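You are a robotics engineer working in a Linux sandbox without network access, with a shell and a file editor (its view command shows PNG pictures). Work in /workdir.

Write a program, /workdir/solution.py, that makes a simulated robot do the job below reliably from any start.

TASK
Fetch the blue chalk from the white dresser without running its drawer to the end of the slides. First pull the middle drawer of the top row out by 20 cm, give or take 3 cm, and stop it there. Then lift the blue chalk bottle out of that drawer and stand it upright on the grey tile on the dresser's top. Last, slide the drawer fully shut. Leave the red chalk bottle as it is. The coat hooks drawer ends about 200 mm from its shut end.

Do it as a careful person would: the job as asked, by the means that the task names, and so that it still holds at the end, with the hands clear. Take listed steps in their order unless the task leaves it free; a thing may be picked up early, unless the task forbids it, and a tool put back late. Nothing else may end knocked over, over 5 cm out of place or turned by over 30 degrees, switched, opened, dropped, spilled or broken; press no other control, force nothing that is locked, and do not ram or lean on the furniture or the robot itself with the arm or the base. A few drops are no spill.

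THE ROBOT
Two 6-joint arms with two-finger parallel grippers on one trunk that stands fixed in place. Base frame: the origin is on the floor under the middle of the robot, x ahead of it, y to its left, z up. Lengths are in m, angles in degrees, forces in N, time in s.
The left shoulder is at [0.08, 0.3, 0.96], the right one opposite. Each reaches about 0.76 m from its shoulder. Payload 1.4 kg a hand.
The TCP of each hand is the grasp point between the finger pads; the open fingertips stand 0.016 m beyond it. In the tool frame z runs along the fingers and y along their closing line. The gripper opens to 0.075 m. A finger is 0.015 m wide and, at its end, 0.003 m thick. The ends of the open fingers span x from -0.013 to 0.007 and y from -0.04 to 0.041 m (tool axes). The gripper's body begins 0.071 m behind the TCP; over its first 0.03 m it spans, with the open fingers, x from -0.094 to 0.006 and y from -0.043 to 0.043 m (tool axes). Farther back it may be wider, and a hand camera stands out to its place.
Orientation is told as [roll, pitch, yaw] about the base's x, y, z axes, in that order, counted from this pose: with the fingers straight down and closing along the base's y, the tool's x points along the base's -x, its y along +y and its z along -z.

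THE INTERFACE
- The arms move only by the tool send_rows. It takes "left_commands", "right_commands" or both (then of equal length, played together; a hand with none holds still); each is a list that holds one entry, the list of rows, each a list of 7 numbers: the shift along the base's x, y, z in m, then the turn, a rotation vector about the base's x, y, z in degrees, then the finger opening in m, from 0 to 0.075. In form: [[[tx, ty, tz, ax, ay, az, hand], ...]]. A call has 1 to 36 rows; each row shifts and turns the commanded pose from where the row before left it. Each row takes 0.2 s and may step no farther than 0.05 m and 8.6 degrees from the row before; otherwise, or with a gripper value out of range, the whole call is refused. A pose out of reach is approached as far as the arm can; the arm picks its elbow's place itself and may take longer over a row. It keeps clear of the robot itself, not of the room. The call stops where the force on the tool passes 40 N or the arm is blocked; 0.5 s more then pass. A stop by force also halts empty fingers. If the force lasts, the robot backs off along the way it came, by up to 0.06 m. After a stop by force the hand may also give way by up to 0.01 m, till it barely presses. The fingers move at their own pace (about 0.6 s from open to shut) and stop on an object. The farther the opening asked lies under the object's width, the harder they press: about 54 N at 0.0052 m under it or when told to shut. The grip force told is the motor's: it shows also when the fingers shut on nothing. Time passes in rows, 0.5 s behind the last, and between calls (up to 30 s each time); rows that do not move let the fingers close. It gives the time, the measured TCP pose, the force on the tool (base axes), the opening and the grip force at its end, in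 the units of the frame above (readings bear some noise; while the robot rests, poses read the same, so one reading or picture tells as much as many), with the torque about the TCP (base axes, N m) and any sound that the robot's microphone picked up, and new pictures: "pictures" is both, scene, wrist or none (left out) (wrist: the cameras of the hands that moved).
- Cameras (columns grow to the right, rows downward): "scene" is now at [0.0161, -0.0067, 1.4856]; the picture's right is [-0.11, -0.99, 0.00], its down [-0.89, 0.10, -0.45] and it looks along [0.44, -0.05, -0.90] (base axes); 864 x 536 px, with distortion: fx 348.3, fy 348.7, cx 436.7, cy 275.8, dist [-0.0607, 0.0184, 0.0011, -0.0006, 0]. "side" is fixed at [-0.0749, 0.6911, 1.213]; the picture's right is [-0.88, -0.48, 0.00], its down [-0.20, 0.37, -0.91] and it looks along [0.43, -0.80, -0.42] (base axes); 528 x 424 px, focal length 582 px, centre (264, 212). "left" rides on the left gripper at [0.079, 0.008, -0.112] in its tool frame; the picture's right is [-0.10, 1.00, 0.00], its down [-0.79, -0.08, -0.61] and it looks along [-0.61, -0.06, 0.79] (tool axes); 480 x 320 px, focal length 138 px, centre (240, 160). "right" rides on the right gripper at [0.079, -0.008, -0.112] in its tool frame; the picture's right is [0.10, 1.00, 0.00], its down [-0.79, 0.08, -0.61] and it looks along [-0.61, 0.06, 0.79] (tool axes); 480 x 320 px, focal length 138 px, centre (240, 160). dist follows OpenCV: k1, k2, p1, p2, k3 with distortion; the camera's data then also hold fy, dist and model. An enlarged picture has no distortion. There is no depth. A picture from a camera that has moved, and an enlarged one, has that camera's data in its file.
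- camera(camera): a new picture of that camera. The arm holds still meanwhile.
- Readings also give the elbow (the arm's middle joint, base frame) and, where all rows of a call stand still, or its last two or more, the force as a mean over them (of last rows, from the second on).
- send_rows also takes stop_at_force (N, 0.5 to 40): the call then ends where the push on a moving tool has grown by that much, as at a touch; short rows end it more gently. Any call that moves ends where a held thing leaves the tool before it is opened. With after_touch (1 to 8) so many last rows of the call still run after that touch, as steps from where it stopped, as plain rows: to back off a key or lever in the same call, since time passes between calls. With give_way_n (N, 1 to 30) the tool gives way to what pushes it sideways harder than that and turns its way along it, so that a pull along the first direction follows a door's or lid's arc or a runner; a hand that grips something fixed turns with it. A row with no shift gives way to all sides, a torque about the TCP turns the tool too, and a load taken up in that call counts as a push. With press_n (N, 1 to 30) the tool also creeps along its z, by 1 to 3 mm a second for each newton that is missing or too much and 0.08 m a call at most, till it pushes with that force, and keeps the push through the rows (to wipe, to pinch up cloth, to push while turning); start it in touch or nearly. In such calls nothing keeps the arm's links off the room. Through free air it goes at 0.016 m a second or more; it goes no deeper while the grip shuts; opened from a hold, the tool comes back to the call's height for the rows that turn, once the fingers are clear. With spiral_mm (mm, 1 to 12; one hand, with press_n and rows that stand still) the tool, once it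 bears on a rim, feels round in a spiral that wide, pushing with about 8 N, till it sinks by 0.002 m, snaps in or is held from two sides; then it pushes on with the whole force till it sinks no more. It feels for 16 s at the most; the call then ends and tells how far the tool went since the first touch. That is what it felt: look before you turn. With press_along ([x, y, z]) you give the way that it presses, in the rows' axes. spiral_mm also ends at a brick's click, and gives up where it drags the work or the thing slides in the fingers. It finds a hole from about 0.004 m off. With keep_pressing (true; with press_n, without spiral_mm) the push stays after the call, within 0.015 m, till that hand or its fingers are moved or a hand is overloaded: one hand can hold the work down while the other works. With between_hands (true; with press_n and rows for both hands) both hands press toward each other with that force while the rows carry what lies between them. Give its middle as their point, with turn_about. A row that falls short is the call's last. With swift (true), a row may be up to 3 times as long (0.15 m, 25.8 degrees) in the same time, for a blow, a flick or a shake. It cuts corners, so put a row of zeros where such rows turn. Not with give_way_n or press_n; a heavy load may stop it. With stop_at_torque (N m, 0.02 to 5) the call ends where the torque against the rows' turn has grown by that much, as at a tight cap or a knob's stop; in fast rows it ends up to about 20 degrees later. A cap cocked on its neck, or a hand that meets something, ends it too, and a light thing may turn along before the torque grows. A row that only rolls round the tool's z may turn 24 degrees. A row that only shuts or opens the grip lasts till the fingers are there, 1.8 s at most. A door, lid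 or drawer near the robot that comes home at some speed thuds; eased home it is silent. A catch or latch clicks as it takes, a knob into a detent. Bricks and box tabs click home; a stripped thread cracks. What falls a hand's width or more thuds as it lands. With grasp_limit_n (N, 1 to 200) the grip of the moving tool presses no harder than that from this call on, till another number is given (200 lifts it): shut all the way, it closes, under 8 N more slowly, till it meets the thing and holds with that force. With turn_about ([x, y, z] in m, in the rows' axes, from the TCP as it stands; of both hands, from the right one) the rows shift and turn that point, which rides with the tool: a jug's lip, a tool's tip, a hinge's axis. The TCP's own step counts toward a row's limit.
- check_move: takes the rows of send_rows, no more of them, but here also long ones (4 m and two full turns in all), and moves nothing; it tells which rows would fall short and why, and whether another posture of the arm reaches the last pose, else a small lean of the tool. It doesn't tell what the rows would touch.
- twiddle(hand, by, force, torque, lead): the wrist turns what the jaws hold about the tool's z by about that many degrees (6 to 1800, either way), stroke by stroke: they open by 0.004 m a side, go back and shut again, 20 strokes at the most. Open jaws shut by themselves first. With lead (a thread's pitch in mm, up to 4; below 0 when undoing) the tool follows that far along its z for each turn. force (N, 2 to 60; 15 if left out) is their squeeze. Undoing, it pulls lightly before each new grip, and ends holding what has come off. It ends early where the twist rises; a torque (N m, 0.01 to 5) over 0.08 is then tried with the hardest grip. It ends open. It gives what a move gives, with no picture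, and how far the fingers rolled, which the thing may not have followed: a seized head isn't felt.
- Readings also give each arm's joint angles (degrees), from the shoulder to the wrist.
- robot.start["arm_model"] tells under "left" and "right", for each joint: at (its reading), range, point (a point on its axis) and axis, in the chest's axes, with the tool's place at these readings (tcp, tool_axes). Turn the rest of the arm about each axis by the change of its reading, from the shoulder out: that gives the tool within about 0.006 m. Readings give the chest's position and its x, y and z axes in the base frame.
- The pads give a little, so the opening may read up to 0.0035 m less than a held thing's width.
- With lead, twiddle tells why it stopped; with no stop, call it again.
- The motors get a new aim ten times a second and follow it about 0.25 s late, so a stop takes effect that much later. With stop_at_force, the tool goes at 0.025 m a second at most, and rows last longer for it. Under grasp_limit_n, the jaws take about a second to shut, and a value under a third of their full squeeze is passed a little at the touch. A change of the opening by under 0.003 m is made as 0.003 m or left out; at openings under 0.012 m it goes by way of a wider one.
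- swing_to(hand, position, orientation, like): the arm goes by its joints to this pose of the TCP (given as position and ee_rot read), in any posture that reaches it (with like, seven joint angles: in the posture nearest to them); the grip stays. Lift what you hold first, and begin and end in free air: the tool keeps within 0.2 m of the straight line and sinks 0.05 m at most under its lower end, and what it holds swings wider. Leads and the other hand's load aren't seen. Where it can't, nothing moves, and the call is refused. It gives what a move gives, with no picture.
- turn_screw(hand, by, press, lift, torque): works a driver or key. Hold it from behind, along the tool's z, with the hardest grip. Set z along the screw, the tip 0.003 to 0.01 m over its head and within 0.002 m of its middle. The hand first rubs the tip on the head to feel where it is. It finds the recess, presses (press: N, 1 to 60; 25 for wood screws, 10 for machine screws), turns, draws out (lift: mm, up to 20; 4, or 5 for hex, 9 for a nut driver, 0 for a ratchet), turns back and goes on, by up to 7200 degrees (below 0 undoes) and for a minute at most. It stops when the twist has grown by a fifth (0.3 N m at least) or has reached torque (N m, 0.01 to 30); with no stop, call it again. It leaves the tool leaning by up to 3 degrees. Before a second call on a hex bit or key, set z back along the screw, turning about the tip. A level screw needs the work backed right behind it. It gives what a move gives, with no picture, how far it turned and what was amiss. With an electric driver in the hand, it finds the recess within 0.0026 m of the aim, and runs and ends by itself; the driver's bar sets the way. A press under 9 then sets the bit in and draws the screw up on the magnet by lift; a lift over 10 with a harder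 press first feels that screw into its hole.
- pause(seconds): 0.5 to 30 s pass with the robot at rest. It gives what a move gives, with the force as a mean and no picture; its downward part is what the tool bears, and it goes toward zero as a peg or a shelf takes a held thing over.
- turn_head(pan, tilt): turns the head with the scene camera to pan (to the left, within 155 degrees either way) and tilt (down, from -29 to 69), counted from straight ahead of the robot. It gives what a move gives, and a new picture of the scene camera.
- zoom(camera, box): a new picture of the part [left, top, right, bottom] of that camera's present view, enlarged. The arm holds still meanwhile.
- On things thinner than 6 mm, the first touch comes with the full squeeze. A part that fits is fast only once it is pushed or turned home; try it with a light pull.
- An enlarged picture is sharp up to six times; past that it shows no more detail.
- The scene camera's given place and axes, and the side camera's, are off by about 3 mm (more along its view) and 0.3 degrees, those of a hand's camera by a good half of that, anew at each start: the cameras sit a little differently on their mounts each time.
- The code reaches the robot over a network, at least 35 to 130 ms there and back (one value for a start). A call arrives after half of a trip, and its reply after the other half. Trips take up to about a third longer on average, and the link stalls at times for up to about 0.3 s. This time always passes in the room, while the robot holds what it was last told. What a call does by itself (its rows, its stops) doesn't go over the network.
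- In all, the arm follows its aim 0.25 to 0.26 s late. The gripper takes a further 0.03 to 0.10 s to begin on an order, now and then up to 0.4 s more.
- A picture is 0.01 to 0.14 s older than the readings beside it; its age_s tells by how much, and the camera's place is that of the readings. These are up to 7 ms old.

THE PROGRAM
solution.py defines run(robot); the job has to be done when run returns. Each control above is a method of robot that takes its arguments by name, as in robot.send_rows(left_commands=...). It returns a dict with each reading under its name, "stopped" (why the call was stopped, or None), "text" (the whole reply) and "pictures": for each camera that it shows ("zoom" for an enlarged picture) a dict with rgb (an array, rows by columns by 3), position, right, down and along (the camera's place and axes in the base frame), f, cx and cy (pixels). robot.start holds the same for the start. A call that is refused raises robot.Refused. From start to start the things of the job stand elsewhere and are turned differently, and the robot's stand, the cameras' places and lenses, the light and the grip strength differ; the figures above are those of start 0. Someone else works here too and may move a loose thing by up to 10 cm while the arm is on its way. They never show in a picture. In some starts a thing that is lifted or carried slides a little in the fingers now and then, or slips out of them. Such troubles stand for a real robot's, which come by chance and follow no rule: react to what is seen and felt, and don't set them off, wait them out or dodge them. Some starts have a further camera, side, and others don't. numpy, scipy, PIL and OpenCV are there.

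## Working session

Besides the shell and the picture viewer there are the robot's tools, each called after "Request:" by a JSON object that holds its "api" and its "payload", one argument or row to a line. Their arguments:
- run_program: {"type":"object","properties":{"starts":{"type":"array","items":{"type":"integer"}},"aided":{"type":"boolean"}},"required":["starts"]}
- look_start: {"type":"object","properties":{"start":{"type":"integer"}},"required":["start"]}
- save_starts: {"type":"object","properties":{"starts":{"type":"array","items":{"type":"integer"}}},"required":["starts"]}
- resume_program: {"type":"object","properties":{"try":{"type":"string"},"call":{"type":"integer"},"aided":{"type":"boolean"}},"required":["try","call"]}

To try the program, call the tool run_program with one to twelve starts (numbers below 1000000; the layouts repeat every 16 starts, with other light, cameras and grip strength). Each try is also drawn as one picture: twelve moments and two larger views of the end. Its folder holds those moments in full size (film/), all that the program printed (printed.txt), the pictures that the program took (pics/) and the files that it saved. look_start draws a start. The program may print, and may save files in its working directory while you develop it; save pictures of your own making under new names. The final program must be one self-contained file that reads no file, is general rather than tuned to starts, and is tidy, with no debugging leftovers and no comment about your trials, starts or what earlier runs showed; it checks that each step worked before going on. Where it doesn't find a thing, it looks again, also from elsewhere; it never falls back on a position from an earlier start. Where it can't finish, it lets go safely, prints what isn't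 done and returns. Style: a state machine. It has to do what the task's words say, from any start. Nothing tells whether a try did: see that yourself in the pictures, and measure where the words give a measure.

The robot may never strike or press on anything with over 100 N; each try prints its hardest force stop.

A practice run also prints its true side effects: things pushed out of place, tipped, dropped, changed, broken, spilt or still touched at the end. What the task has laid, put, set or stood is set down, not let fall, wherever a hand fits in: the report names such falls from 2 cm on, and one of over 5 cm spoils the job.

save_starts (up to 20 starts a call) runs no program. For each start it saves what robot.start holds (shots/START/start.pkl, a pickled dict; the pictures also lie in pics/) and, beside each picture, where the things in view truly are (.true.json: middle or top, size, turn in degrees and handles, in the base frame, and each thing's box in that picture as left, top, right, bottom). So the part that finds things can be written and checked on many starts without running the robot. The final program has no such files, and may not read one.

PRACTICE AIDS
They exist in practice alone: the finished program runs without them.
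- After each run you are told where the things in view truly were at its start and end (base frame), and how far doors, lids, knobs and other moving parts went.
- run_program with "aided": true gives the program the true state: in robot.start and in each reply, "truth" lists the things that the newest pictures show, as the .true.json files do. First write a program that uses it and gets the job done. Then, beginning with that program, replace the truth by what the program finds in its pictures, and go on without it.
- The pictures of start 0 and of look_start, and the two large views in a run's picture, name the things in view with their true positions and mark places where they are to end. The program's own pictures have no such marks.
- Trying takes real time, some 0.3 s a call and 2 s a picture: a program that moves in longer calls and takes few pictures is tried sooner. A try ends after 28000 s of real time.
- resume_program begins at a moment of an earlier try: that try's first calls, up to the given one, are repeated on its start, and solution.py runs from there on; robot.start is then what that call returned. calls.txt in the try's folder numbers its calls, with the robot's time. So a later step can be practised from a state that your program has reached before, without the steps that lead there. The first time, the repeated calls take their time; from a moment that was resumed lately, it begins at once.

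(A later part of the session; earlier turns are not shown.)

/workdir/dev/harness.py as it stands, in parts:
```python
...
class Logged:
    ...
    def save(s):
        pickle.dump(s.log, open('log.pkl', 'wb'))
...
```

Request:
{"api": "run_program", "payload": {
  "starts": [304,305,306,307,308,309,310,311]
}}

```text
start 304: the program ran to its end; ended at 265 s after 195 calls; force stops 0; side effects: none; picture: runs/033_start304/film.png
truly, at the start (base frame, m): coat hooks drawer middle [0.647, 0.05, 0.645], slid to 0.0 (shut 0.0, open 0.32); floor tile middle [0.595, -0.063, 0.844], turned -4.0 degrees; wall tile middle [0.596, -0.43, 0.864], turned -91.0 degrees; wall tile middle [0.596, -0.428, 0.85], turned -89.0 degrees; wall tile middle [0.596, -0.431, 0.857], turned -91.0 degrees; wall tile middle [0.596, -0.429, 0.843], turned -90.0 degrees; chalk bottle middle [0.67, -0.303, 0.92], turned -90.0 degrees; paint tin middle [0.611, 0.471, 0.901], turned -92.0 degrees; wall tile middle [0.685, -0.431, 0.864], turned -89.0 degrees; wall tile middle [0.686, -0.429, 0.857], turned -94.0 degrees; wall tile middle [0.686, -0.428, 0.85], turned -87.0 degrees; wall tile middle [0.686, -0.432, 0.843], turned -94.0 degrees; bulbs drawer middle [0.647, -0.386, 0.645], slid to 0.0 (shut 0.0, open 0.32); paint tin middle [0.734, 0.47, 0.901], turned -86.0 degrees; wood filler tub middle [0.61, 0.612, 0.882], turned -88.0 degrees; rosettes drawer middle [0.647, 0.486, 0.645], slid to 0.0 (shut 0.0, open 0.32)
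truly, at the end (base frame, m): coat hooks drawer middle [0.647, 0.05, 0.645], slid to -0.0 (shut 0.0, open 0.32); chalk bottle middle [0.616, -0.068, 0.929], turned 16.0 degrees; floor tile middle [0.595, -0.063, 0.844], turned -4.0 degrees; paint tin middle [0.611, 0.471, 0.901], turned -92.0 degrees; wall tile middle [0.596, -0.43, 0.864], turned -91.0 degrees; wall tile middle [0.596, -0.431, 0.857], turned -91.0 degrees; wall tile middle [0.596, -0.428, 0.85], turned -89.0 degrees; wall tile middle [0.596, -0.429, 0.843], turned -90.0 degrees; wood filler tub middle [0.61, 0.612, 0.882], turned -88.0 degrees
truly, parts that move: coat hooks drawer slides from 0 (shut) to 320 (open) mm: 0 at the start, 0 to 220.2 on the way, -0 at the end; bulbs drawer slides from 0 (shut) to 320 (open) mm: 0 at the start, 0 to 0 on the way, 0 at the end; rosettes drawer slides from 0 (shut) to 320 (open) mm: 0 at the start, 0 to 0 on the way, 0 at the end; spare drawer slides from 0 (shut) to 320 (open) mm: 0 at the start, 0 to 0 on the way, 0 at the end
Done: the blue chalk stands on the tile and the drawer is shut.

start 305: the program ran to its end; ended at 268 s after 183 calls; force stops 0; side effects: none; picture: runs/033_start305/film.png
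truly, at the start (base frame, m): coat hooks drawer middle [0.747, 0.05, 0.645], slid to 0.0 (shut 0.0, open 0.32); floor tile middle [0.733, -0.029, 0.844], turned -45.0 degrees; wall tile middle [0.696, -0.43, 0.864], turned -91.0 degrees; wall tile middle [0.696, -0.428, 0.85], turned -89.0 degrees; wall tile middle [0.696, -0.431, 0.857], turned -91.0 degrees; wall tile middle [0.696, -0.429, 0.843], turned -90.0 degrees; paint tin middle [0.711, 0.471, 0.901], turned -92.0 degrees; chalk bottle middle [0.77, -0.283, 0.92], turned -90.0 degrees; wall tile middle [0.785, -0.431, 0.864], turned -89.0 degrees; wall tile middle [0.786, -0.429, 0.857], turned -94.0 degrees; wall tile middle [0.786, -0.428, 0.85], turned -87.0 degrees; wall tile middle [0.786, -0.432, 0.843], turned -94.0 degrees; bulbs drawer middle [0.747, -0.386, 0.645], slid to 0.0 (shut 0.0, open 0.32); wood filler tub middle [0.71, 0.612, 0.882], turned -88.0 degrees
truly, at the end (base frame, m): coat hooks drawer middle [0.747, 0.05, 0.645], slid to 0.0 (shut 0.0, open 0.32); chalk bottle middle [0.736, -0.02, 0.929], turned 79.0 degrees; floor tile middle [0.733, -0.029, 0.844], turned -45.0 degrees
truly, parts that move: coat hooks drawer slides from 0 (shut) to 320 (open) mm: 0 at the start, 0 to 213.7 on the way, 0 at the end; bulbs drawer slides from 0 (shut) to 320 (open) mm: 0 at the start, 0 to 0 on the way, 0 at the end; spare drawer slides from 0 (shut) to 320 (open) mm: 0 at the start, 0 to 0 on the way, 0 at the end
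Done: the blue chalk stands on the tile and the drawer is shut.

start 306: the program ran to its end; ended at 197 s after 140 calls; force stops 0; side effects: none; picture: runs/033_start306/film.png
truly, at the start (base frame, m): coat hooks drawer middle [0.697, 0.0, 0.645], slid to 0.0 (shut 0.0, open 0.32); floor tile middle [0.658, 0.041, 0.844], turned -24.0 degrees; chalk bottle middle [0.669, -0.22, 0.92], turned -90.0 degrees; paint tin middle [0.661, 0.421, 0.901], turned -92.0 degrees; wall tile middle [0.646, -0.478, 0.85], turned -89.0 degrees; wall tile middle [0.646, -0.48, 0.864], turned -91.0 degrees; wall tile middle [0.646, -0.481, 0.857], turned -91.0 degrees; wall tile middle [0.646, -0.479, 0.843], turned -90.0 degrees; wood filler tub middle [0.66, 0.562, 0.882], turned -88.0 degrees; wall tile middle [0.736, -0.479, 0.857], turned -94.0 degrees; wall tile middle [0.735, -0.481, 0.864], turned -89.0 degrees; wall tile middle [0.736, -0.478, 0.85], turned -87.0 degrees; wall tile middle [0.736, -0.482, 0.843], turned -94.0 degrees; bulbs drawer middle [0.697, -0.436, 0.645], slid to 0.0 (shut 0.0, open 0.32); paint tin middle [0.784, 0.42, 0.901], turned -86.0 degrees; rosettes drawer middle [0.697, 0.436, 0.645], slid to 0.0 (shut 0.0, open 0.32)
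truly, at the end (base frame, m): coat hooks drawer middle [0.697, 0.0, 0.645], slid to 0.0 (shut 0.0, open 0.32); chalk bottle middle [0.655, 0.04, 0.929], turned 138.0 degrees; floor tile middle [0.658, 0.041, 0.844], turned -24.0 degrees; wall tile middle [0.646, -0.48, 0.864], turned -91.0 degrees; wall tile middle [0.646, -0.481, 0.857], turned -91.0 degrees; wall tile middle [0.646, -0.478, 0.85], turned -89.0 degrees; wall tile middle [0.646, -0.479, 0.843], turned -90.0 degrees; paint tin middle [0.661, 0.421, 0.901], turned -92.0 degrees; wood filler tub middle [0.66, 0.562, 0.882], turned -88.0 degrees
truly, parts that move: coat hooks drawer slides from 0 (shut) to 320 (open) mm: 0 at the start, 0 to 215.5 on the way, 0 at the end; bulbs drawer slides from 0 (shut) to 320 (open) mm: 0 at the start, 0 to 0 on the way, 0 at the end; rosettes drawer slides from 0 (shut) to 320 (open) mm: 0 at the start, 0 to 0 on the way, 0 at the end; spare drawer slides from 0 (shut) to 320 (open) mm: 0 at the start, 0 to 0 on the way, 0 at the end
Done: the blue chalk stands on the tile and the drawer is shut.

start 307: the program ran to its end; ended at 312 s after 231 calls; force stops 0; side effects: none; picture: runs/033_start307/film.png
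truly, at the start (base frame, m): coat hooks drawer middle [0.647, 0.05, 0.645], slid to 0.0 (shut 0.0, open 0.32); floor tile middle [0.785, -0.009, 0.844], turned 129.0 degrees; wall tile middle [0.596, -0.43, 0.864], turned -91.0 degrees; wall tile middle [0.596, -0.428, 0.85], turned -89.0 degrees; wall tile middle [0.596, -0.431, 0.857], turned -91.0 degrees; wall tile middle [0.596, -0.429, 0.843], turned -90.0 degrees; paint tin middle [0.611, 0.471, 0.901], turned -92.0 degrees; wall tile middle [0.685, -0.431, 0.864], turned -89.0 degrees; wall tile middle [0.686, -0.429, 0.857], turned -94.0 degrees; wall tile middle [0.686, -0.428, 0.85], turned -87.0 degrees; wall tile middle [0.686, -0.432, 0.843], turned -94.0 degrees; bulbs drawer middle [0.647, -0.386, 0.645], slid to 0.0 (shut 0.0, open 0.32); paint tin middle [0.734, 0.47, 0.901], turned -86.0 degrees; wood filler tub middle [0.61, 0.612, 0.882], turned -88.0 degrees; rosettes drawer middle [0.647, 0.486, 0.645], slid to 0.0 (shut 0.0, open 0.32)
truly, at the end (base frame, m): coat hooks drawer middle [0.647, 0.05, 0.645], slid to -0.0 (shut 0.0, open 0.32); chalk bottle middle [0.755, -0.019, 0.929], turned -57.0 degrees; floor tile middle [0.785, -0.009, 0.844], turned 129.0 degrees; paint tin middle [0.611, 0.471, 0.901], turned -92.0 degrees; wall tile middle [0.596, -0.43, 0.864], turned -91.0 degrees; wall tile middle [0.596, -0.431, 0.857], turned -91.0 degrees; wall tile middle [0.596, -0.428, 0.85], turned -89.0 degrees; wall tile middle [0.596, -0.429, 0.843], turned -90.0 degrees; wood filler tub middle [0.61, 0.612, 0.882], turned -88.0 degrees; wall tile middle [0.685, -0.431, 0.864], turned -89.0 degrees; wall tile middle [0.686, -0.429, 0.857], turned -94.0 degrees
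truly, parts that move: coat hooks drawer slides from 0 (shut) to 320 (open) mm: 0 at the start, 0 to 212.6 on the way, -0 at the end; bulbs drawer slides from 0 (shut) to 320 (open) mm: 0 at the start, 0 to 0 on the way, 0 at the end; rosettes drawer slides from 0 (shut) to 320 (open) mm: 0 at the start, 0 to 0 on the way, 0 at the end; spare drawer slides from 0 (shut) to 320 (open) mm: 0 at the start, 0 to 0 on the way, 0 at the end
Done: the blue chalk stands on the tile and the drawer is shut.

start 308: the program ran to its end; ended at 206 s after 144 calls; force stops 0; side effects: none; picture: runs/033_start308/film.png
truly, at the start (base frame, m): coat hooks drawer middle [0.697, 0.05, 0.645], slid to 0.0 (shut 0.0, open 0.32); floor tile middle [0.693, 0.251, 0.844], turned 119.0 degrees; wall tile middle [0.646, -0.43, 0.864], turned -91.0 degrees; wall tile middle [0.646, -0.428, 0.85], turned -89.0 degrees; wall tile middle [0.646, -0.431, 0.857], turned -91.0 degrees; wall tile middle [0.646, -0.429, 0.843], turned -90.0 degrees; paint tin middle [0.661, 0.471, 0.901], turned -92.0 degrees; wall tile middle [0.735, -0.431, 0.864], turned -89.0 degrees; wall tile middle [0.736, -0.429, 0.857], turned -94.0 degrees; wall tile middle [0.736, -0.428, 0.85], turned -87.0 degrees; wall tile middle [0.736, -0.432, 0.843], turned -94.0 degrees; bulbs drawer middle [0.697, -0.386, 0.645], slid to 0.0 (shut 0.0, open 0.32); wood filler tub middle [0.66, 0.612, 0.882], turned -88.0 degrees; paint tin middle [0.784, 0.47, 0.901], turned -86.0 degrees; chalk bottle middle [0.72, -0.034, 0.92], turned -90.0 degrees; rosettes drawer middle [0.697, 0.486, 0.645], slid to 0.0 (shut 0.0, open 0.32)
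truly, at the end (base frame, m): coat hooks drawer middle [0.697, 0.05, 0.645], slid to -0.0 (shut 0.0, open 0.32); chalk bottle middle [0.696, 0.255, 0.929], turned 116.0 degrees; floor tile middle [0.693, 0.251, 0.844], turned 119.0 degrees; wall tile middle [0.646, -0.43, 0.864], turned -91.0 degrees; paint tin middle [0.661, 0.471, 0.901], turned -92.0 degrees; wall tile middle [0.646, -0.431, 0.857], turned -91.0 degrees; wall tile middle [0.646, -0.428, 0.85], turned -89.0 degrees; wall tile middle [0.646, -0.429, 0.843], turned -90.0 degrees; wood filler tub middle [0.66, 0.612, 0.882], turned -88.0 degrees
truly, parts that move: coat hooks drawer slides from 0 (shut) to 320 (open) mm: 0 at the start, 0 to 209.8 on the way, -0 at the end; bulbs drawer slides from 0 (shut) to 320 (open) mm: 0 at the start, 0 to 0 on the way, 0 at the end; rosettes drawer slides from 0 (shut) to 320 (open) mm: 0 at the start, 0 to 0 on the way, 0 at the end; spare drawer slides from 0 (shut) to 320 (open) mm: 0 at the start, 0 to 0 on the way, 0 at the end
Done: the blue chalk stands on the tile and the drawer is shut.

start 309: the program ran to its end; ended at 312 s after 228 calls; force stops 0; side effects: none; picture: runs/033_start309/film.png
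truly, at the start (base frame, m): coat hooks drawer middle [0.697, 0.0, 0.645], slid to 0.0 (shut 0.0, open 0.32); floor tile middle [0.715, -0.122, 0.844], turned 163.0 degrees; paint tin middle [0.661, 0.421, 0.901], turned -92.0 degrees; wall tile middle [0.646, -0.478, 0.85], turned -89.0 degrees; wall tile middle [0.646, -0.48, 0.864], turned -91.0 degrees; wall tile middle [0.646, -0.481, 0.857], turned -91.0 degrees; wall tile middle [0.646, -0.479, 0.843], turned -90.0 degrees; chalk bottle middle [0.72, -0.362, 0.92], turned -90.0 degrees; wood filler tub middle [0.66, 0.562, 0.882], turned -88.0 degrees; wall tile middle [0.736, -0.479, 0.857], turned -94.0 degrees; wall tile middle [0.735, -0.481, 0.864], turned -89.0 degrees; wall tile middle [0.736, -0.478, 0.85], turned -87.0 degrees; wall tile middle [0.736, -0.482, 0.843], turned -94.0 degrees; paint tin middle [0.784, 0.42, 0.901], turned -86.0 degrees; rosettes drawer middle [0.697, 0.436, 0.645], slid to 0.0 (shut 0.0, open 0.32); bulbs drawer middle [0.697, -0.436, 0.645], slid to 0.0 (shut 0.0, open 0.32)
truly, at the end (base frame, m): coat hooks drawer middle [0.697, 0.0, 0.645], slid to -0.0 (shut 0.0, open 0.32); chalk bottle middle [0.713, -0.119, 0.929], turned 45.0 degrees; floor tile middle [0.715, -0.122, 0.844], turned 163.0 degrees; paint tin middle [0.661, 0.421, 0.901], turned -92.0 degrees; wall tile middle [0.646, -0.48, 0.864], turned -91.0 degrees; wall tile middle [0.646, -0.481, 0.857], turned -91.0 degrees; wall tile middle [0.646, -0.478, 0.85], turned -89.0 degrees; wall tile middle [0.646, -0.479, 0.843], turned -90.0 degrees; wood filler tub middle [0.66, 0.562, 0.882], turned -88.0 degrees
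truly, parts that move: coat hooks drawer slides from 0 (shut) to 320 (open) mm: 0 at the start, 0 to 212 on the way, -0 at the end; rosettes drawer slides from 0 (shut) to 320 (open) mm: 0 at the start, 0 to 0 on the way, 0 at the end; bulbs drawer slides from 0 (shut) to 320 (open) mm: 0 at the start, 0 to 0 on the way, 0 at the end; spare drawer slides from 0 (shut) to 320 (open) mm: 0 at the start, 0 to 0 on the way, 0 at the end
Done: the blue chalk stands on the tile and the drawer is shut.

start 310: the program ran to its end; ended at 400 s after 279 calls; force stops 0; side effects: none; picture: runs/033_start310/film.png
truly, at the start (base frame, m): coat hooks drawer middle [0.647, -0.05, 0.645], slid to 0.0 (shut 0.0, open 0.32); floor tile middle [0.74, 0.024, 0.844], turned -155.0 degrees; paint tin middle [0.611, 0.371, 0.901], turned -92.0 degrees; wood filler tub middle [0.61, 0.512, 0.882], turned -88.0 degrees; wall tile middle [0.596, -0.528, 0.85], turned -89.0 degrees; wall tile middle [0.596, -0.53, 0.864], turned -91.0 degrees; wall tile middle [0.596, -0.529, 0.843], turned -90.0 degrees; wall tile middle [0.596, -0.531, 0.857], turned -91.0 degrees; paint tin middle [0.734, 0.37, 0.901], turned -86.0 degrees; rosettes drawer middle [0.647, 0.386, 0.645], slid to 0.0 (shut 0.0, open 0.32); wall tile middle [0.686, -0.529, 0.857], turned -94.0 degrees; wall tile middle [0.685, -0.531, 0.864], turned -89.0 degrees; bulbs drawer middle [0.647, -0.486, 0.645], slid to 0.0 (shut 0.0, open 0.32); wood filler tub middle [0.729, 0.512, 0.882], turned -86.0 degrees
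truly, at the end (base frame, m): coat hooks drawer middle [0.647, -0.05, 0.645], slid to -0.0 (shut 0.0, open 0.32); chalk bottle middle [0.736, 0.027, 0.929], turned 158.0 degrees; floor tile middle [0.74, 0.024, 0.844], turned -155.0 degrees; wood filler tub middle [0.61, 0.512, 0.882], turned -88.0 degrees; wall tile middle [0.596, -0.53, 0.864], turned -91.0 degrees; wall tile middle [0.596, -0.531, 0.857], turned -91.0 degrees; wall tile middle [0.596, -0.528, 0.85], turned -89.0 degrees; paint tin middle [0.611, 0.371, 0.901], turned -92.0 degrees; wall tile middle [0.596, -0.529, 0.843], turned -90.0 degrees
truly, parts that move: coat hooks drawer slides from 0 (shut) to 320 (open) mm: 0 at the start, 0 to 216.9 on the way, -0 at the end; rosettes drawer slides from 0 (shut) to 320 (open) mm: 0 at the start, 0 to 0 on the way, 0 at the end; bulbs drawer slides from 0 (shut) to 320 (open) mm: 0 at the start, 0 to 0 on the way, 0 at the end; spare drawer slides from 0 (shut) to 320 (open) mm: 0 at the start, 0 to 0 on the way, 0 at the end
Done: the blue chalk stands on the tile and the drawer is shut.

start 311: the program ran to its end; ended at 199 s after 141 calls; force stops 0; side effects: none; picture: runs/033_start311/film.png
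truly, at the start (base frame, m): coat hooks drawer middle [0.747, -0.05, 0.645], slid to 0.0 (shut 0.0, open 0.32); floor tile middle [0.683, 0.035, 0.844], turned 24.0 degrees; paint tin middle [0.711, 0.371, 0.901], turned -92.0 degrees; wall tile middle [0.696, -0.528, 0.85], turned -89.0 degrees; wall tile middle [0.696, -0.53, 0.864], turned -91.0 degrees; chalk bottle middle [0.77, -0.23, 0.92], turned -90.0 degrees; wood filler tub middle [0.71, 0.512, 0.882], turned -88.0 degrees; wall tile middle [0.696, -0.529, 0.843], turned -90.0 degrees; wall tile middle [0.696, -0.531, 0.857], turned -91.0 degrees; rosettes drawer middle [0.747, 0.386, 0.645], slid to 0.0 (shut 0.0, open 0.32); paint tin middle [0.834, 0.37, 0.901], turned -86.0 degrees
truly, at the end (base frame, m): coat hooks drawer middle [0.747, -0.05, 0.645], slid to 0.0 (shut 0.0, open 0.32); chalk bottle middle [0.69, 0.034, 0.929], turned 6.0 degrees; floor tile middle [0.683, 0.035, 0.844], turned 24.0 degrees
truly, parts that move: coat hooks drawer slides from 0 (shut) to 320 (open) mm: 0 at the start, 0 to 214.5 on the way, 0 at the end; rosettes drawer slides from 0 (shut) to 320 (open) mm: 0 at the start, 0 to 0 on the way, 0 at the end; spare drawer slides from 0 (shut) to 320 (open) mm: 0 at the start, 0 to 0 on the way, 0 at the end
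Done: the blue chalk stands on the tile and the drawer is shut.
```

Request:
{"api": "run_program", "payload": {
  "starts": [312,313,314,315,316,317,318,319]
}}

```text
start 312: the program ran to its end; ended at 201 s after 144 calls; force stops 0; side effects: none; picture: runs/034_start312/film.png
truly, at the start (base frame, m): coat hooks drawer middle [0.697, 0.0, 0.645], slid to 0.0 (shut 0.0, open 0.32); floor tile middle [0.63, 0.049, 0.844], turned -98.0 degrees; chalk bottle middle [0.653, -0.22, 0.92], turned -90.0 degrees; paint tin middle [0.661, 0.421, 0.901], turned -92.0 degrees; wall tile middle [0.646, -0.478, 0.85], turned -89.0 degrees; wall tile middle [0.646, -0.48, 0.864], turned -91.0 degrees; wall tile middle [0.646, -0.481, 0.857], turned -91.0 degrees; wall tile middle [0.646, -0.479, 0.843], turned -90.0 degrees; wood filler tub middle [0.66, 0.562, 0.882], turned -88.0 degrees; wall tile middle [0.736, -0.479, 0.857], turned -94.0 degrees; wall tile middle [0.735, -0.481, 0.864], turned -89.0 degrees; wall tile middle [0.736, -0.478, 0.85], turned -87.0 degrees; wall tile middle [0.736, -0.482, 0.843], turned -94.0 degrees; paint tin middle [0.784, 0.42, 0.901], turned -86.0 degrees; bulbs drawer middle [0.697, -0.436, 0.645], slid to 0.0 (shut 0.0, open 0.32); rosettes drawer middle [0.697, 0.436, 0.645], slid to 0.0 (shut 0.0, open 0.32)
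truly, at the end (base frame, m): coat hooks drawer middle [0.697, 0.0, 0.645], slid to 0.0 (shut 0.0, open 0.32); chalk bottle middle [0.613, 0.056, 0.929], turned -84.0 degrees; floor tile middle [0.63, 0.049, 0.844], turned -98.0 degrees; wall tile middle [0.646, -0.48, 0.864], turned -91.0 degrees; wall tile middle [0.646, -0.481, 0.857], turned -91.0 degrees; wall tile middle [0.646, -0.478, 0.85], turned -89.0 degrees; wall tile middle [0.646, -0.479, 0.843], turned -90.0 degrees; paint tin middle [0.661, 0.421, 0.901], turned -92.0 degrees; wood filler tub middle [0.66, 0.562, 0.882], turned -88.0 degrees
truly, parts that move: coat hooks drawer slides from 0 (shut) to 320 (open) mm: 0 at the start, 0 to 213 on the way, 0 at the end; bulbs drawer slides from 0 (shut) to 320 (open) mm: 0 at the start, 0 to 0 on the way, 0 at the end; rosettes drawer slides from 0 (shut) to 320 (open) mm: 0 at the start, 0 to 0 on the way, 0 at the end; spare drawer slides from 0 (shut) to 320 (open) mm: 0 at the start, 0 to 0 on the way, 0 at the end
Done: the blue chalk stands on the tile and the drawer is shut.

start 313: the program ran to its end; ended at 264 s after 185 calls; force stops 0; side effects: none; picture: runs/034_start313/film.png
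truly, at the start (base frame, m): coat hooks drawer middle [0.697, 0.0, 0.645], slid to 0.0 (shut 0.0, open 0.32); floor tile middle [0.766, 0.02, 0.844], turned 176.0 degrees; paint tin middle [0.661, 0.421, 0.901], turned -92.0 degrees; wall tile middle [0.646, -0.478, 0.85], turned -89.0 degrees; wall tile middle [0.646, -0.48, 0.864], turned -91.0 degrees; wall tile middle [0.646, -0.481, 0.857], turned -91.0 degrees; wall tile middle [0.646, -0.479, 0.843], turned -90.0 degrees; chalk bottle middle [0.72, -0.173, 0.92], turned -90.0 degrees; wood filler tub middle [0.66, 0.562, 0.882], turned -88.0 degrees; wall tile middle [0.736, -0.479, 0.857], turned -94.0 degrees; wall tile middle [0.735, -0.481, 0.864], turned -89.0 degrees; wall tile middle [0.736, -0.478, 0.85], turned -87.0 degrees; wall tile middle [0.736, -0.482, 0.843], turned -94.0 degrees; bulbs drawer middle [0.697, -0.436, 0.645], slid to 0.0 (shut 0.0, open 0.32); paint tin middle [0.784, 0.42, 0.901], turned -86.0 degrees; rosettes drawer middle [0.697, 0.436, 0.645], slid to 0.0 (shut 0.0, open 0.32)
truly, at the end (base frame, m): coat hooks drawer middle [0.697, 0.0, 0.645], slid to -0.0 (shut 0.0, open 0.32); chalk bottle middle [0.743, 0.038, 0.929], turned 143.0 degrees; floor tile middle [0.766, 0.02, 0.844], turned 176.0 degrees; wall tile middle [0.646, -0.48, 0.864], turned -91.0 degrees; wall tile middle [0.646, -0.481, 0.857], turned -91.0 degrees; wall tile middle [0.646, -0.478, 0.85], turned -89.0 degrees; wall tile middle [0.646, -0.479, 0.843], turned -90.0 degrees; paint tin middle [0.661, 0.421, 0.901], turned -92.0 degrees; wood filler tub middle [0.66, 0.562, 0.882], turned -88.0 degrees
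truly, parts that move: coat hooks drawer slides from 0 (shut) to 320 (open) mm: 0 at the start, 0 to 211.6 on the way, -0 at the end; bulbs drawer slides from 0 (shut) to 320 (open) mm: 0 at the start, 0 to 0 on the way, 0 at the end; rosettes drawer slides from 0 (shut) to 320 (open) mm: 0 at the start, 0 to 0 on the way, 0 at the end; spare drawer slides from 0 (shut) to 320 (open) mm: 0 at the start, 0 to 0 on the way, 0 at the end
Done: the blue chalk stands on the tile and the drawer is shut.

start 314: the program ran to its end; ended at 280 s after 195 calls; force stops 0; side effects: none; picture: runs/034_start314/film.png
truly, at the start (base frame, m): coat hooks drawer middle [0.563, 0.493, 0.645], slid to 0.0 (shut 0.0, open 0.32); floor tile middle [0.654, 0.531, 0.844], turned 146.0 degrees; paint tin middle [0.241, 0.765, 0.901], turned -47.0 degrees; wood filler tub middle [0.14, 0.864, 0.882], turned -43.0 degrees; paint tin middle [0.328, 0.851, 0.901], turned -41.0 degrees; rosettes drawer middle [0.255, 0.801, 0.645], slid to 0.0 (shut 0.0, open 0.32); wood filler tub middle [0.225, 0.948, 0.882], turned -41.0 degrees
truly, at the end (base frame, m): coat hooks drawer middle [0.563, 0.493, 0.645], slid to -0.0 (shut 0.0, open 0.32); chalk bottle middle [0.655, 0.532, 0.929], turned -146.0 degrees; floor tile middle [0.654, 0.531, 0.844], turned 146.0 degrees; paint tin middle [0.241, 0.765, 0.901], turned -47.0 degrees; wood filler tub middle [0.14, 0.864, 0.882], turned -43.0 degrees; paint tin middle [0.328, 0.851, 0.901], turned -41.0 degrees; wood filler tub middle [0.225, 0.948, 0.882], turned -41.0 degrees; rosettes drawer middle [0.255, 0.801, 0.645], slid to 0.0 (shut 0.0, open 0.32)
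truly, parts that move: coat hooks drawer slides from 0 (shut) to 320 (open) mm: 0 at the start, 0 to 206.7 on the way, -0 at the end; rosettes drawer slides from 0 (shut) to 320 (open) mm: 0 at the start, 0 to 0 on the way, 0 at the end; spare drawer slides from 0 (shut) to 320 (open) mm: 0 at the start, 0 to 0 on the way, 0 at the end; bulbs drawer slides from 0 (shut) to 320 (open) mm: 0 at the start, 0 to 0 on the way, 0 at the end
Done: the blue chalk stands on the tile and the drawer is shut.

start 315: the program ran to its end; ended at 192 s after 140 calls; force stops 0; side effects: none; picture: runs/034_start315/film.png
truly, at the start (base frame, m): coat hooks drawer middle [0.747, -0.05, 0.645], slid to 0.0 (shut 0.0, open 0.32); floor tile middle [0.661, 0.132, 0.844], turned 114.0 degrees; paint tin middle [0.711, 0.371, 0.901], turned -92.0 degrees; wood filler tub middle [0.71, 0.512, 0.882], turned -88.0 degrees; wall tile middle [0.696, -0.528, 0.85], turned -89.0 degrees; wall tile middle [0.696, -0.53, 0.864], turned -91.0 degrees; wall tile middle [0.696, -0.529, 0.843], turned -90.0 degrees; wall tile middle [0.696, -0.531, 0.857], turned -91.0 degrees; rosettes drawer middle [0.747, 0.386, 0.645], slid to 0.0 (shut 0.0, open 0.32); chalk bottle middle [0.77, -0.08, 0.92], turned -90.0 degrees; paint tin middle [0.834, 0.37, 0.901], turned -86.0 degrees
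truly, at the end (base frame, m): coat hooks drawer middle [0.747, -0.05, 0.645], slid to -0.0 (shut 0.0, open 0.32); chalk bottle middle [0.667, 0.133, 0.929], turned -7.0 degrees; floor tile middle [0.661, 0.132, 0.844], turned 114.0 degrees
truly, parts that move: coat hooks drawer slides from 0 (shut) to 320 (open) mm: 0 at the start, 0 to 218.3 on the way, -0 at the end; rosettes drawer slides from 0 (shut) to 320 (open) mm: 0 at the start, 0 to 0 on the way, 0 at the end; spare drawer slides from 0 (shut) to 320 (open) mm: 0 at the start, 0 to 0 on the way, 0 at the end
Done: the blue chalk stands on the tile and the drawer is shut.

start 316: the program ran to its end; ended at 277 s after 189 calls; force stops 0; side effects: none; picture: runs/034_start316/film.png
truly, at the start (base frame, m): coat hooks drawer middle [0.747, 0.05, 0.645], slid to 0.0 (shut 0.0, open 0.32); floor tile middle [0.655, 0.222, 0.844], turned -79.0 degrees; wall tile middle [0.696, -0.43, 0.864], turned -91.0 degrees; wall tile middle [0.696, -0.428, 0.85], turned -89.0 degrees; wall tile middle [0.696, -0.431, 0.857], turned -91.0 degrees; wall tile middle [0.696, -0.429, 0.843], turned -90.0 degrees; paint tin middle [0.711, 0.471, 0.901], turned -92.0 degrees; wall tile middle [0.785, -0.431, 0.864], turned -89.0 degrees; wall tile middle [0.786, -0.429, 0.857], turned -94.0 degrees; wall tile middle [0.786, -0.428, 0.85], turned -87.0 degrees; wall tile middle [0.786, -0.432, 0.843], turned -94.0 degrees; chalk bottle middle [0.77, -0.125, 0.92], turned -90.0 degrees; bulbs drawer middle [0.747, -0.386, 0.645], slid to 0.0 (shut 0.0, open 0.32); wood filler tub middle [0.71, 0.612, 0.882], turned -88.0 degrees
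truly, at the end (base frame, m): coat hooks drawer middle [0.747, 0.05, 0.645], slid to 0.0 (shut 0.0, open 0.32); chalk bottle middle [0.658, 0.22, 0.929], turned -65.0 degrees; floor tile middle [0.655, 0.222, 0.844], turned -79.0 degrees
truly, parts that move: coat hooks drawer slides from 0 (shut) to 320 (open) mm: 0 at the start, 0 to 217.1 on the way, 0 at the end; bulbs drawer slides from 0 (shut) to 320 (open) mm: 0 at the start, 0 to 0 on the way, 0 at the end; spare drawer slides from 0 (shut) to 320 (open) mm: 0 at the start, 0 to 0 on the way, 0 at the end; rosettes drawer slides from 0 (shut) to 320 (open) mm: 0 at the start, 0 to 0 on the way, 0 at the end
Done: the blue chalk stands on the tile and the drawer is shut.

start 317: the program ran to its end; ended at 313 s after 220 calls; force stops 0; side effects: none; picture: runs/034_start317/film.png
truly, at the start (base frame, m): coat hooks drawer middle [0.647, -0.05, 0.645], slid to 0.0 (shut 0.0, open 0.32); floor tile middle [0.62, -0.051, 0.844], turned 53.0 degrees; paint tin middle [0.611, 0.371, 0.901], turned -92.0 degrees; chalk bottle middle [0.67, -0.23, 0.92], turned -90.0 degrees; wood filler tub middle [0.61, 0.512, 0.882], turned -88.0 degrees; wall tile middle [0.596, -0.528, 0.85], turned -89.0 degrees; wall tile middle [0.596, -0.53, 0.864], turned -91.0 degrees; wall tile middle [0.596, -0.529, 0.843], turned -90.0 degrees; wall tile middle [0.596, -0.531, 0.857], turned -91.0 degrees; paint tin middle [0.734, 0.37, 0.901], turned -86.0 degrees; rosettes drawer middle [0.647, 0.386, 0.645], slid to 0.0 (shut 0.0, open 0.32); wall tile middle [0.686, -0.529, 0.857], turned -94.0 degrees; wall tile middle [0.685, -0.531, 0.864], turned -89.0 degrees; wood filler tub middle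 [0.729, 0.512, 0.882], turned -86.0 degrees; bulbs drawer middle [0.647, -0.486, 0.645], slid to 0.0 (shut 0.0, open 0.32)
truly, at the end (base frame, m): coat hooks drawer middle [0.647, -0.05, 0.645], slid to 0.0 (shut 0.0, open 0.32); chalk bottle middle [0.612, -0.057, 0.929], turned -54.0 degrees; floor tile middle [0.62, -0.051, 0.844], turned 53.0 degrees; paint tin middle [0.611, 0.371, 0.901], turned -92.0 degrees; wood filler tub middle [0.61, 0.512, 0.882], turned -88.0 degrees; wall tile middle [0.596, -0.53, 0.864], turned -91.0 degrees; wall tile middle [0.596, -0.531, 0.857], turned -91.0 degrees; wall tile middle [0.596, -0.528, 0.85], turned -89.0 degrees; wall tile middle [0.596, -0.529, 0.843], turned -90.0 degrees
truly, parts that move: coat hooks drawer slides from 0 (shut) to 320 (open) mm: 0 at the start, 0 to 218.6 on the way, 0 at the end; rosettes drawer slides from 0 (shut) to 320 (open) mm: 0 at the start, 0 to 0 on the way, 0 at the end; bulbs drawer slides from 0 (shut) to 320 (open) mm: 0 at the start, 0 to 0 on the way, 0 at the end; spare drawer slides from 0 (shut) to 320 (open) mm: 0 at the start, 0 to 0 on the way, 0 at the end
Done: the blue chalk stands on the tile and the drawer is shut.

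start 318: the program ran to its end; ended at 262 s after 179 calls; force stops 0; side effects: none; picture: runs/034_start318/film.png
truly, at the start (base frame, m): coat hooks drawer middle [0.747, -0.05, 0.645], slid to 0.0 (shut 0.0, open 0.32); floor tile middle [0.751, -0.083, 0.844], turned 101.0 degrees; paint tin middle [0.711, 0.371, 0.901], turned -92.0 degrees; chalk bottle middle [0.77, -0.306, 0.92], turned -90.0 degrees; wall tile middle [0.696, -0.528, 0.85], turned -89.0 degrees; wall tile middle [0.696, -0.53, 0.864], turned -91.0 degrees; wall tile middle [0.696, -0.529, 0.843], turned -90.0 degrees; wall tile middle [0.696, -0.531, 0.857], turned -91.0 degrees; wood filler tub middle [0.71, 0.512, 0.882], turned -88.0 degrees; rosettes drawer middle [0.747, 0.386, 0.645], slid to 0.0 (shut 0.0, open 0.32); paint tin middle [0.834, 0.37, 0.901], turned -86.0 degrees
truly, at the end (base frame, m): coat hooks drawer middle [0.747, -0.05, 0.645], slid to -0.0 (shut 0.0, open 0.32); chalk bottle middle [0.746, -0.085, 0.929], turned -22.0 degrees; floor tile middle [0.751, -0.083, 0.844], turned 101.0 degrees
truly, parts that move: coat hooks drawer slides from 0 (shut) to 320 (open) mm: 0 at the start, 0 to 217 on the way, -0 at the end; rosettes drawer slides from 0 (shut) to 320 (open) mm: 0 at the start, 0 to 0 on the way, 0 at the end; spare drawer slides from 0 (shut) to 320 (open) mm: 0 at the start, 0 to 0 on the way, 0 at the end
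Done: the blue chalk stands on the tile and the drawer is shut.

start 319: the program ran to its end; ended at 351 s after 256 calls; force stops 0; side effects: none; picture: runs/034_start319/film.png
truly, at the start (base frame, m): coat hooks drawer middle [0.647, 0.0, 0.645], slid to 0.0 (shut 0.0, open 0.32); floor tile middle [0.741, -0.009, 0.844], turned -113.0 degrees; paint tin middle [0.611, 0.421, 0.901], turned -92.0 degrees; wall tile middle [0.596, -0.478, 0.85], turned -89.0 degrees; wall tile middle [0.596, -0.48, 0.864], turned -91.0 degrees; wall tile middle [0.596, -0.481, 0.857], turned -91.0 degrees; wall tile middle [0.596, -0.479, 0.843], turned -90.0 degrees; wood filler tub middle [0.61, 0.562, 0.882], turned -88.0 degrees; wall tile middle [0.686, -0.479, 0.857], turned -94.0 degrees; wall tile middle [0.685, -0.481, 0.864], turned -89.0 degrees; wall tile middle [0.686, -0.478, 0.85], turned -87.0 degrees; wall tile middle [0.686, -0.482, 0.843], turned -94.0 degrees; paint tin middle [0.734, 0.42, 0.901], turned -86.0 degrees; bulbs drawer middle [0.647, -0.436, 0.645], slid to 0.0 (shut 0.0, open 0.32); rosettes drawer middle [0.647, 0.436, 0.645], slid to 0.0 (shut 0.0, open 0.32); wood filler tub middle [0.729, 0.562, 0.882], turned -86.0 degrees
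truly, at the end (base frame, m): coat hooks drawer middle [0.647, 0.0, 0.645], slid to -0.0 (shut 0.0, open 0.32); chalk bottle middle [0.729, -0.01, 0.929], turned -158.0 degrees; floor tile middle [0.741, -0.009, 0.844], turned -113.0 degrees; wall tile middle [0.596, -0.48, 0.864], turned -91.0 degrees; wall tile middle [0.596, -0.481, 0.857], turned -91.0 degrees; wall tile middle [0.596, -0.478, 0.85], turned -89.0 degrees; wall tile middle [0.596, -0.479, 0.843], turned -90.0 degrees; paint tin middle [0.611, 0.421, 0.901], turned -92.0 degrees; wood filler tub middle [0.61, 0.562, 0.882], turned -88.0 degrees; wall tile middle [0.685, -0.481, 0.864], turned -89.0 degrees; wall tile middle [0.686, -0.479, 0.857], turned -94.0 degrees; wall tile middle [0.686, -0.478, 0.85], turned -87.0 degrees
truly, parts that move: coat hooks drawer slides from 0 (shut) to 320 (open) mm: 0 at the start, 0 to 217.9 on the way, -0 at the end; bulbs drawer slides from 0 (shut) to 320 (open) mm: 0 at the start, 0 to 0 on the way, 0 at the end; rosettes drawer slides from 0 (shut) to 320 (open) mm: 0 at the start, 0 to 0 on the way, 0 at the end; spare drawer slides from 0 (shut) to 320 (open) mm: 0 at the start, 0 to 0 on the way, 0 at the end
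Done: the blue chalk stands on the tile and the drawer is shut.
```

View /workdir/runs/033_start304/film.png

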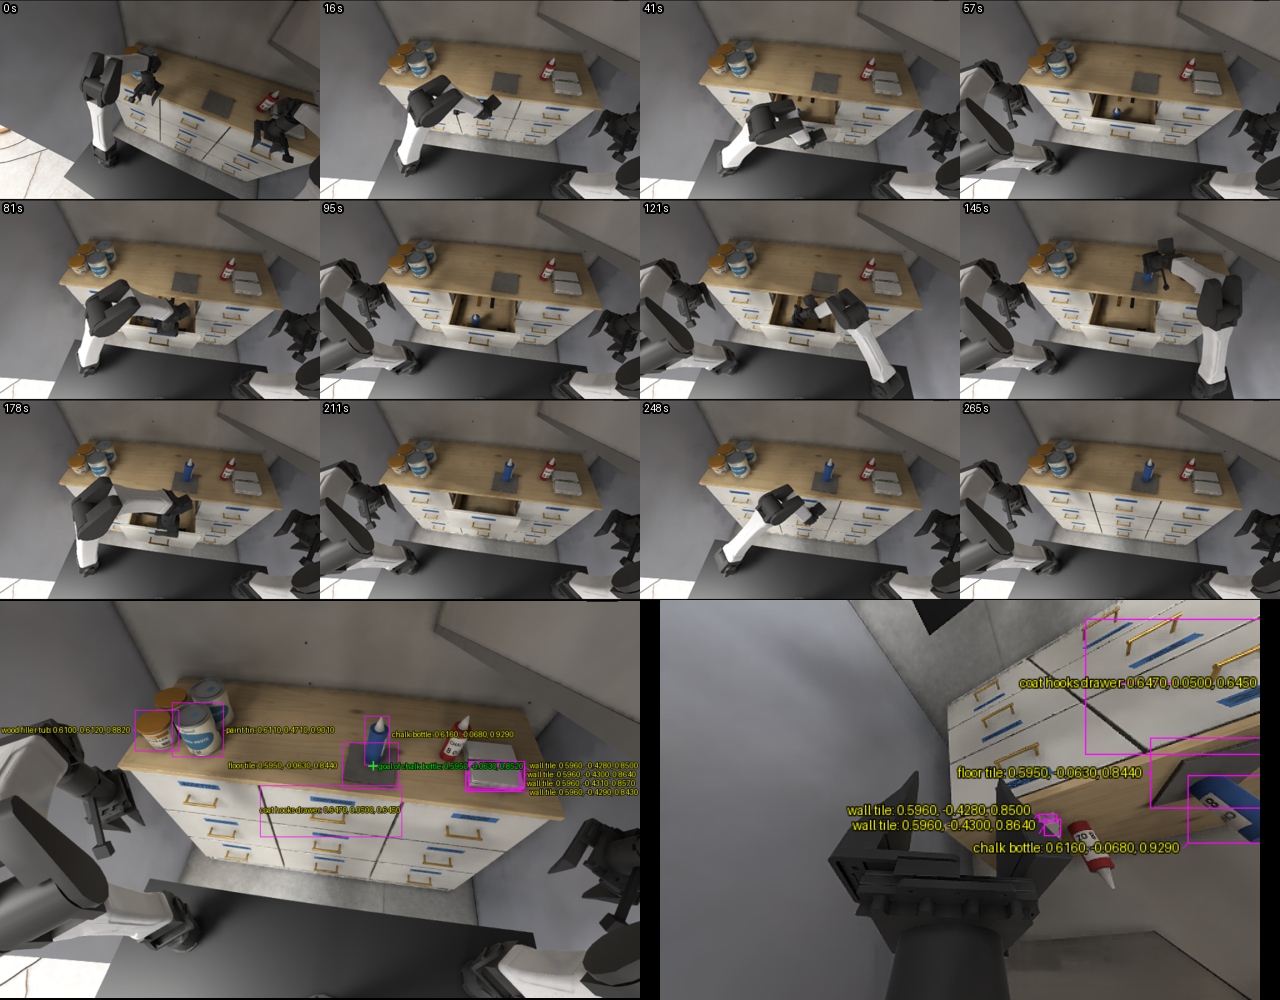

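```bash
cd /workdir; md5sum solution.py runs/033_start304/solution.py runs/034_start319/solution.py; cat runs/03[34]_start*/printed.txt | sort | uniq -c; python3 -c "
from PIL import Image, ImageDraw
import glob
ds=sorted(glob.glob('runs/03[34]_start*'))
out=Image.new('RGB',(4*432,4*268))
for i,d in enumerate(ds):
    im=Image.open(sorted(glob.glob(d+'/film/*.png'))[-1]).convert('RGB').resize((432,268))
    ImageDraw.Draw(im).text((5,5),d[-3:],fill=(255,255,0))
    out.paste(im,(432*(i%4),268*(i//4)))
out.save('pics/ends.png')
"
```

```text
bac8a0a4a76ab39c0c96293cf802320c  solution.py
bac8a0a4a76ab39c0c96293cf802320c  runs/033_start304/solution.py
bac8a0a4a76ab39c0c96293cf802320c  runs/034_start319/solution.py
     16 Done: the blue chalk stands on the tile and the drawer is shut.
```

View /workdir/pics/ends.png

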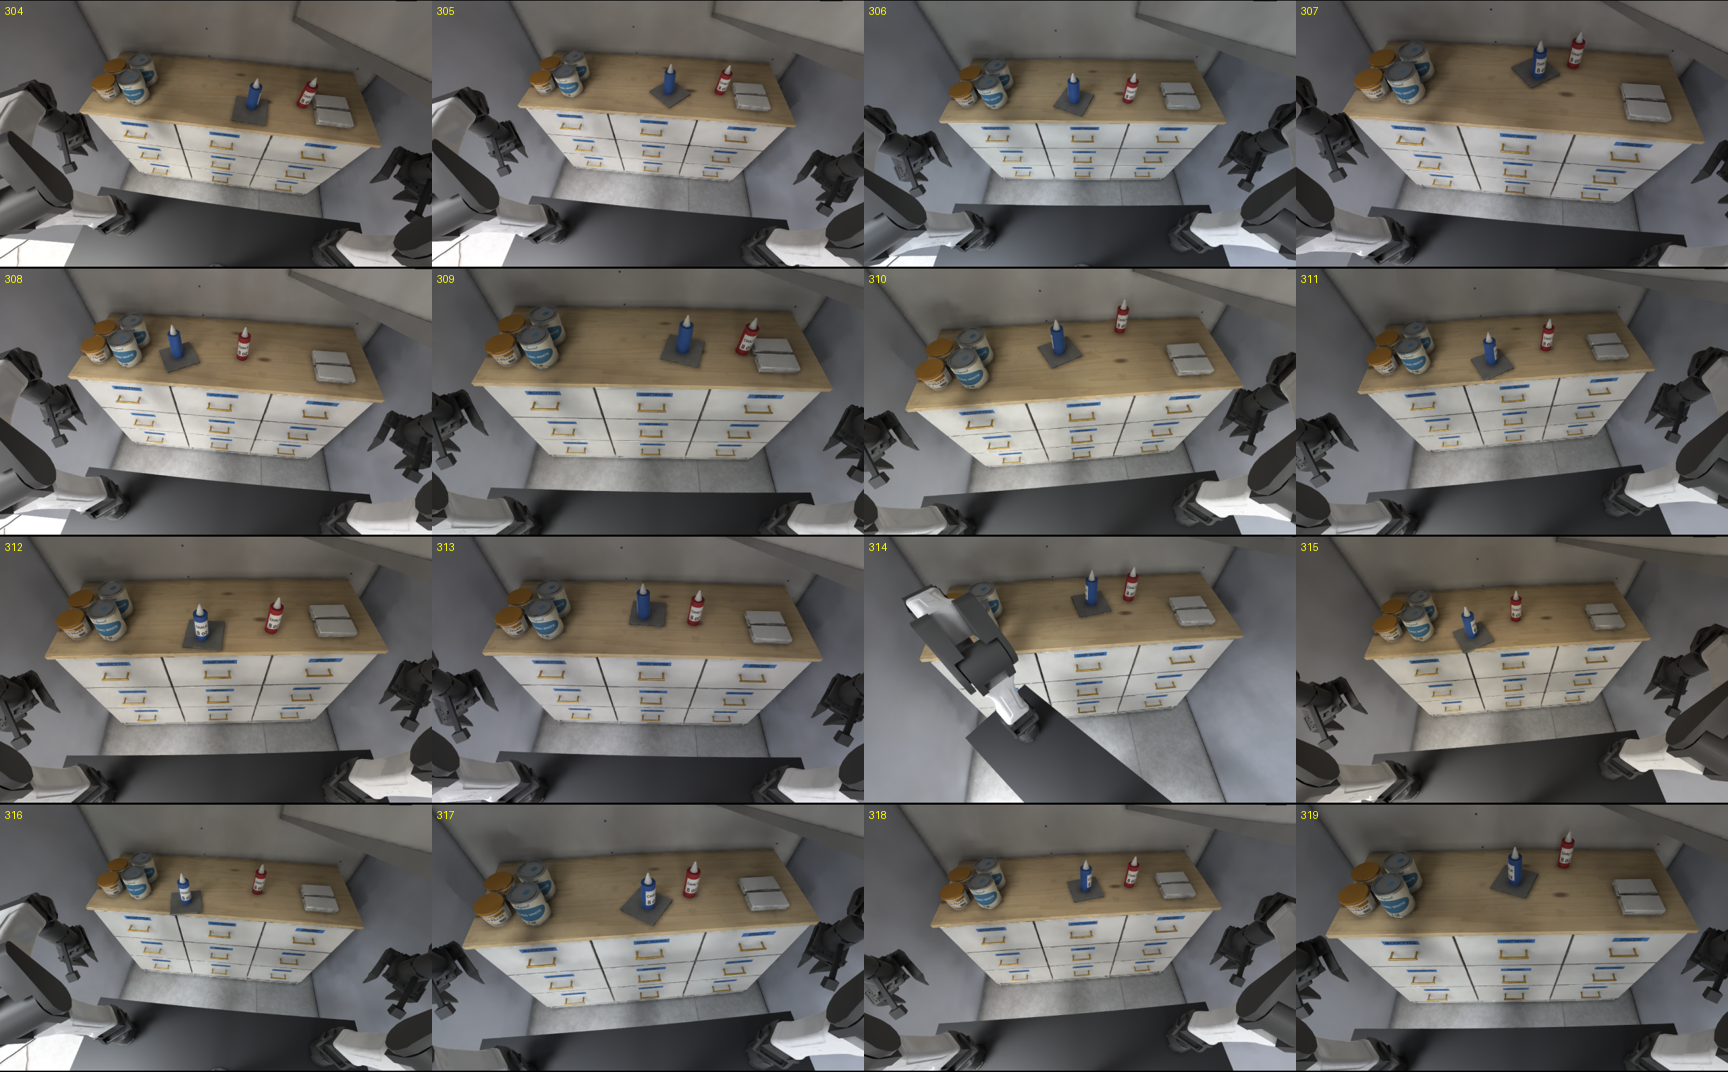

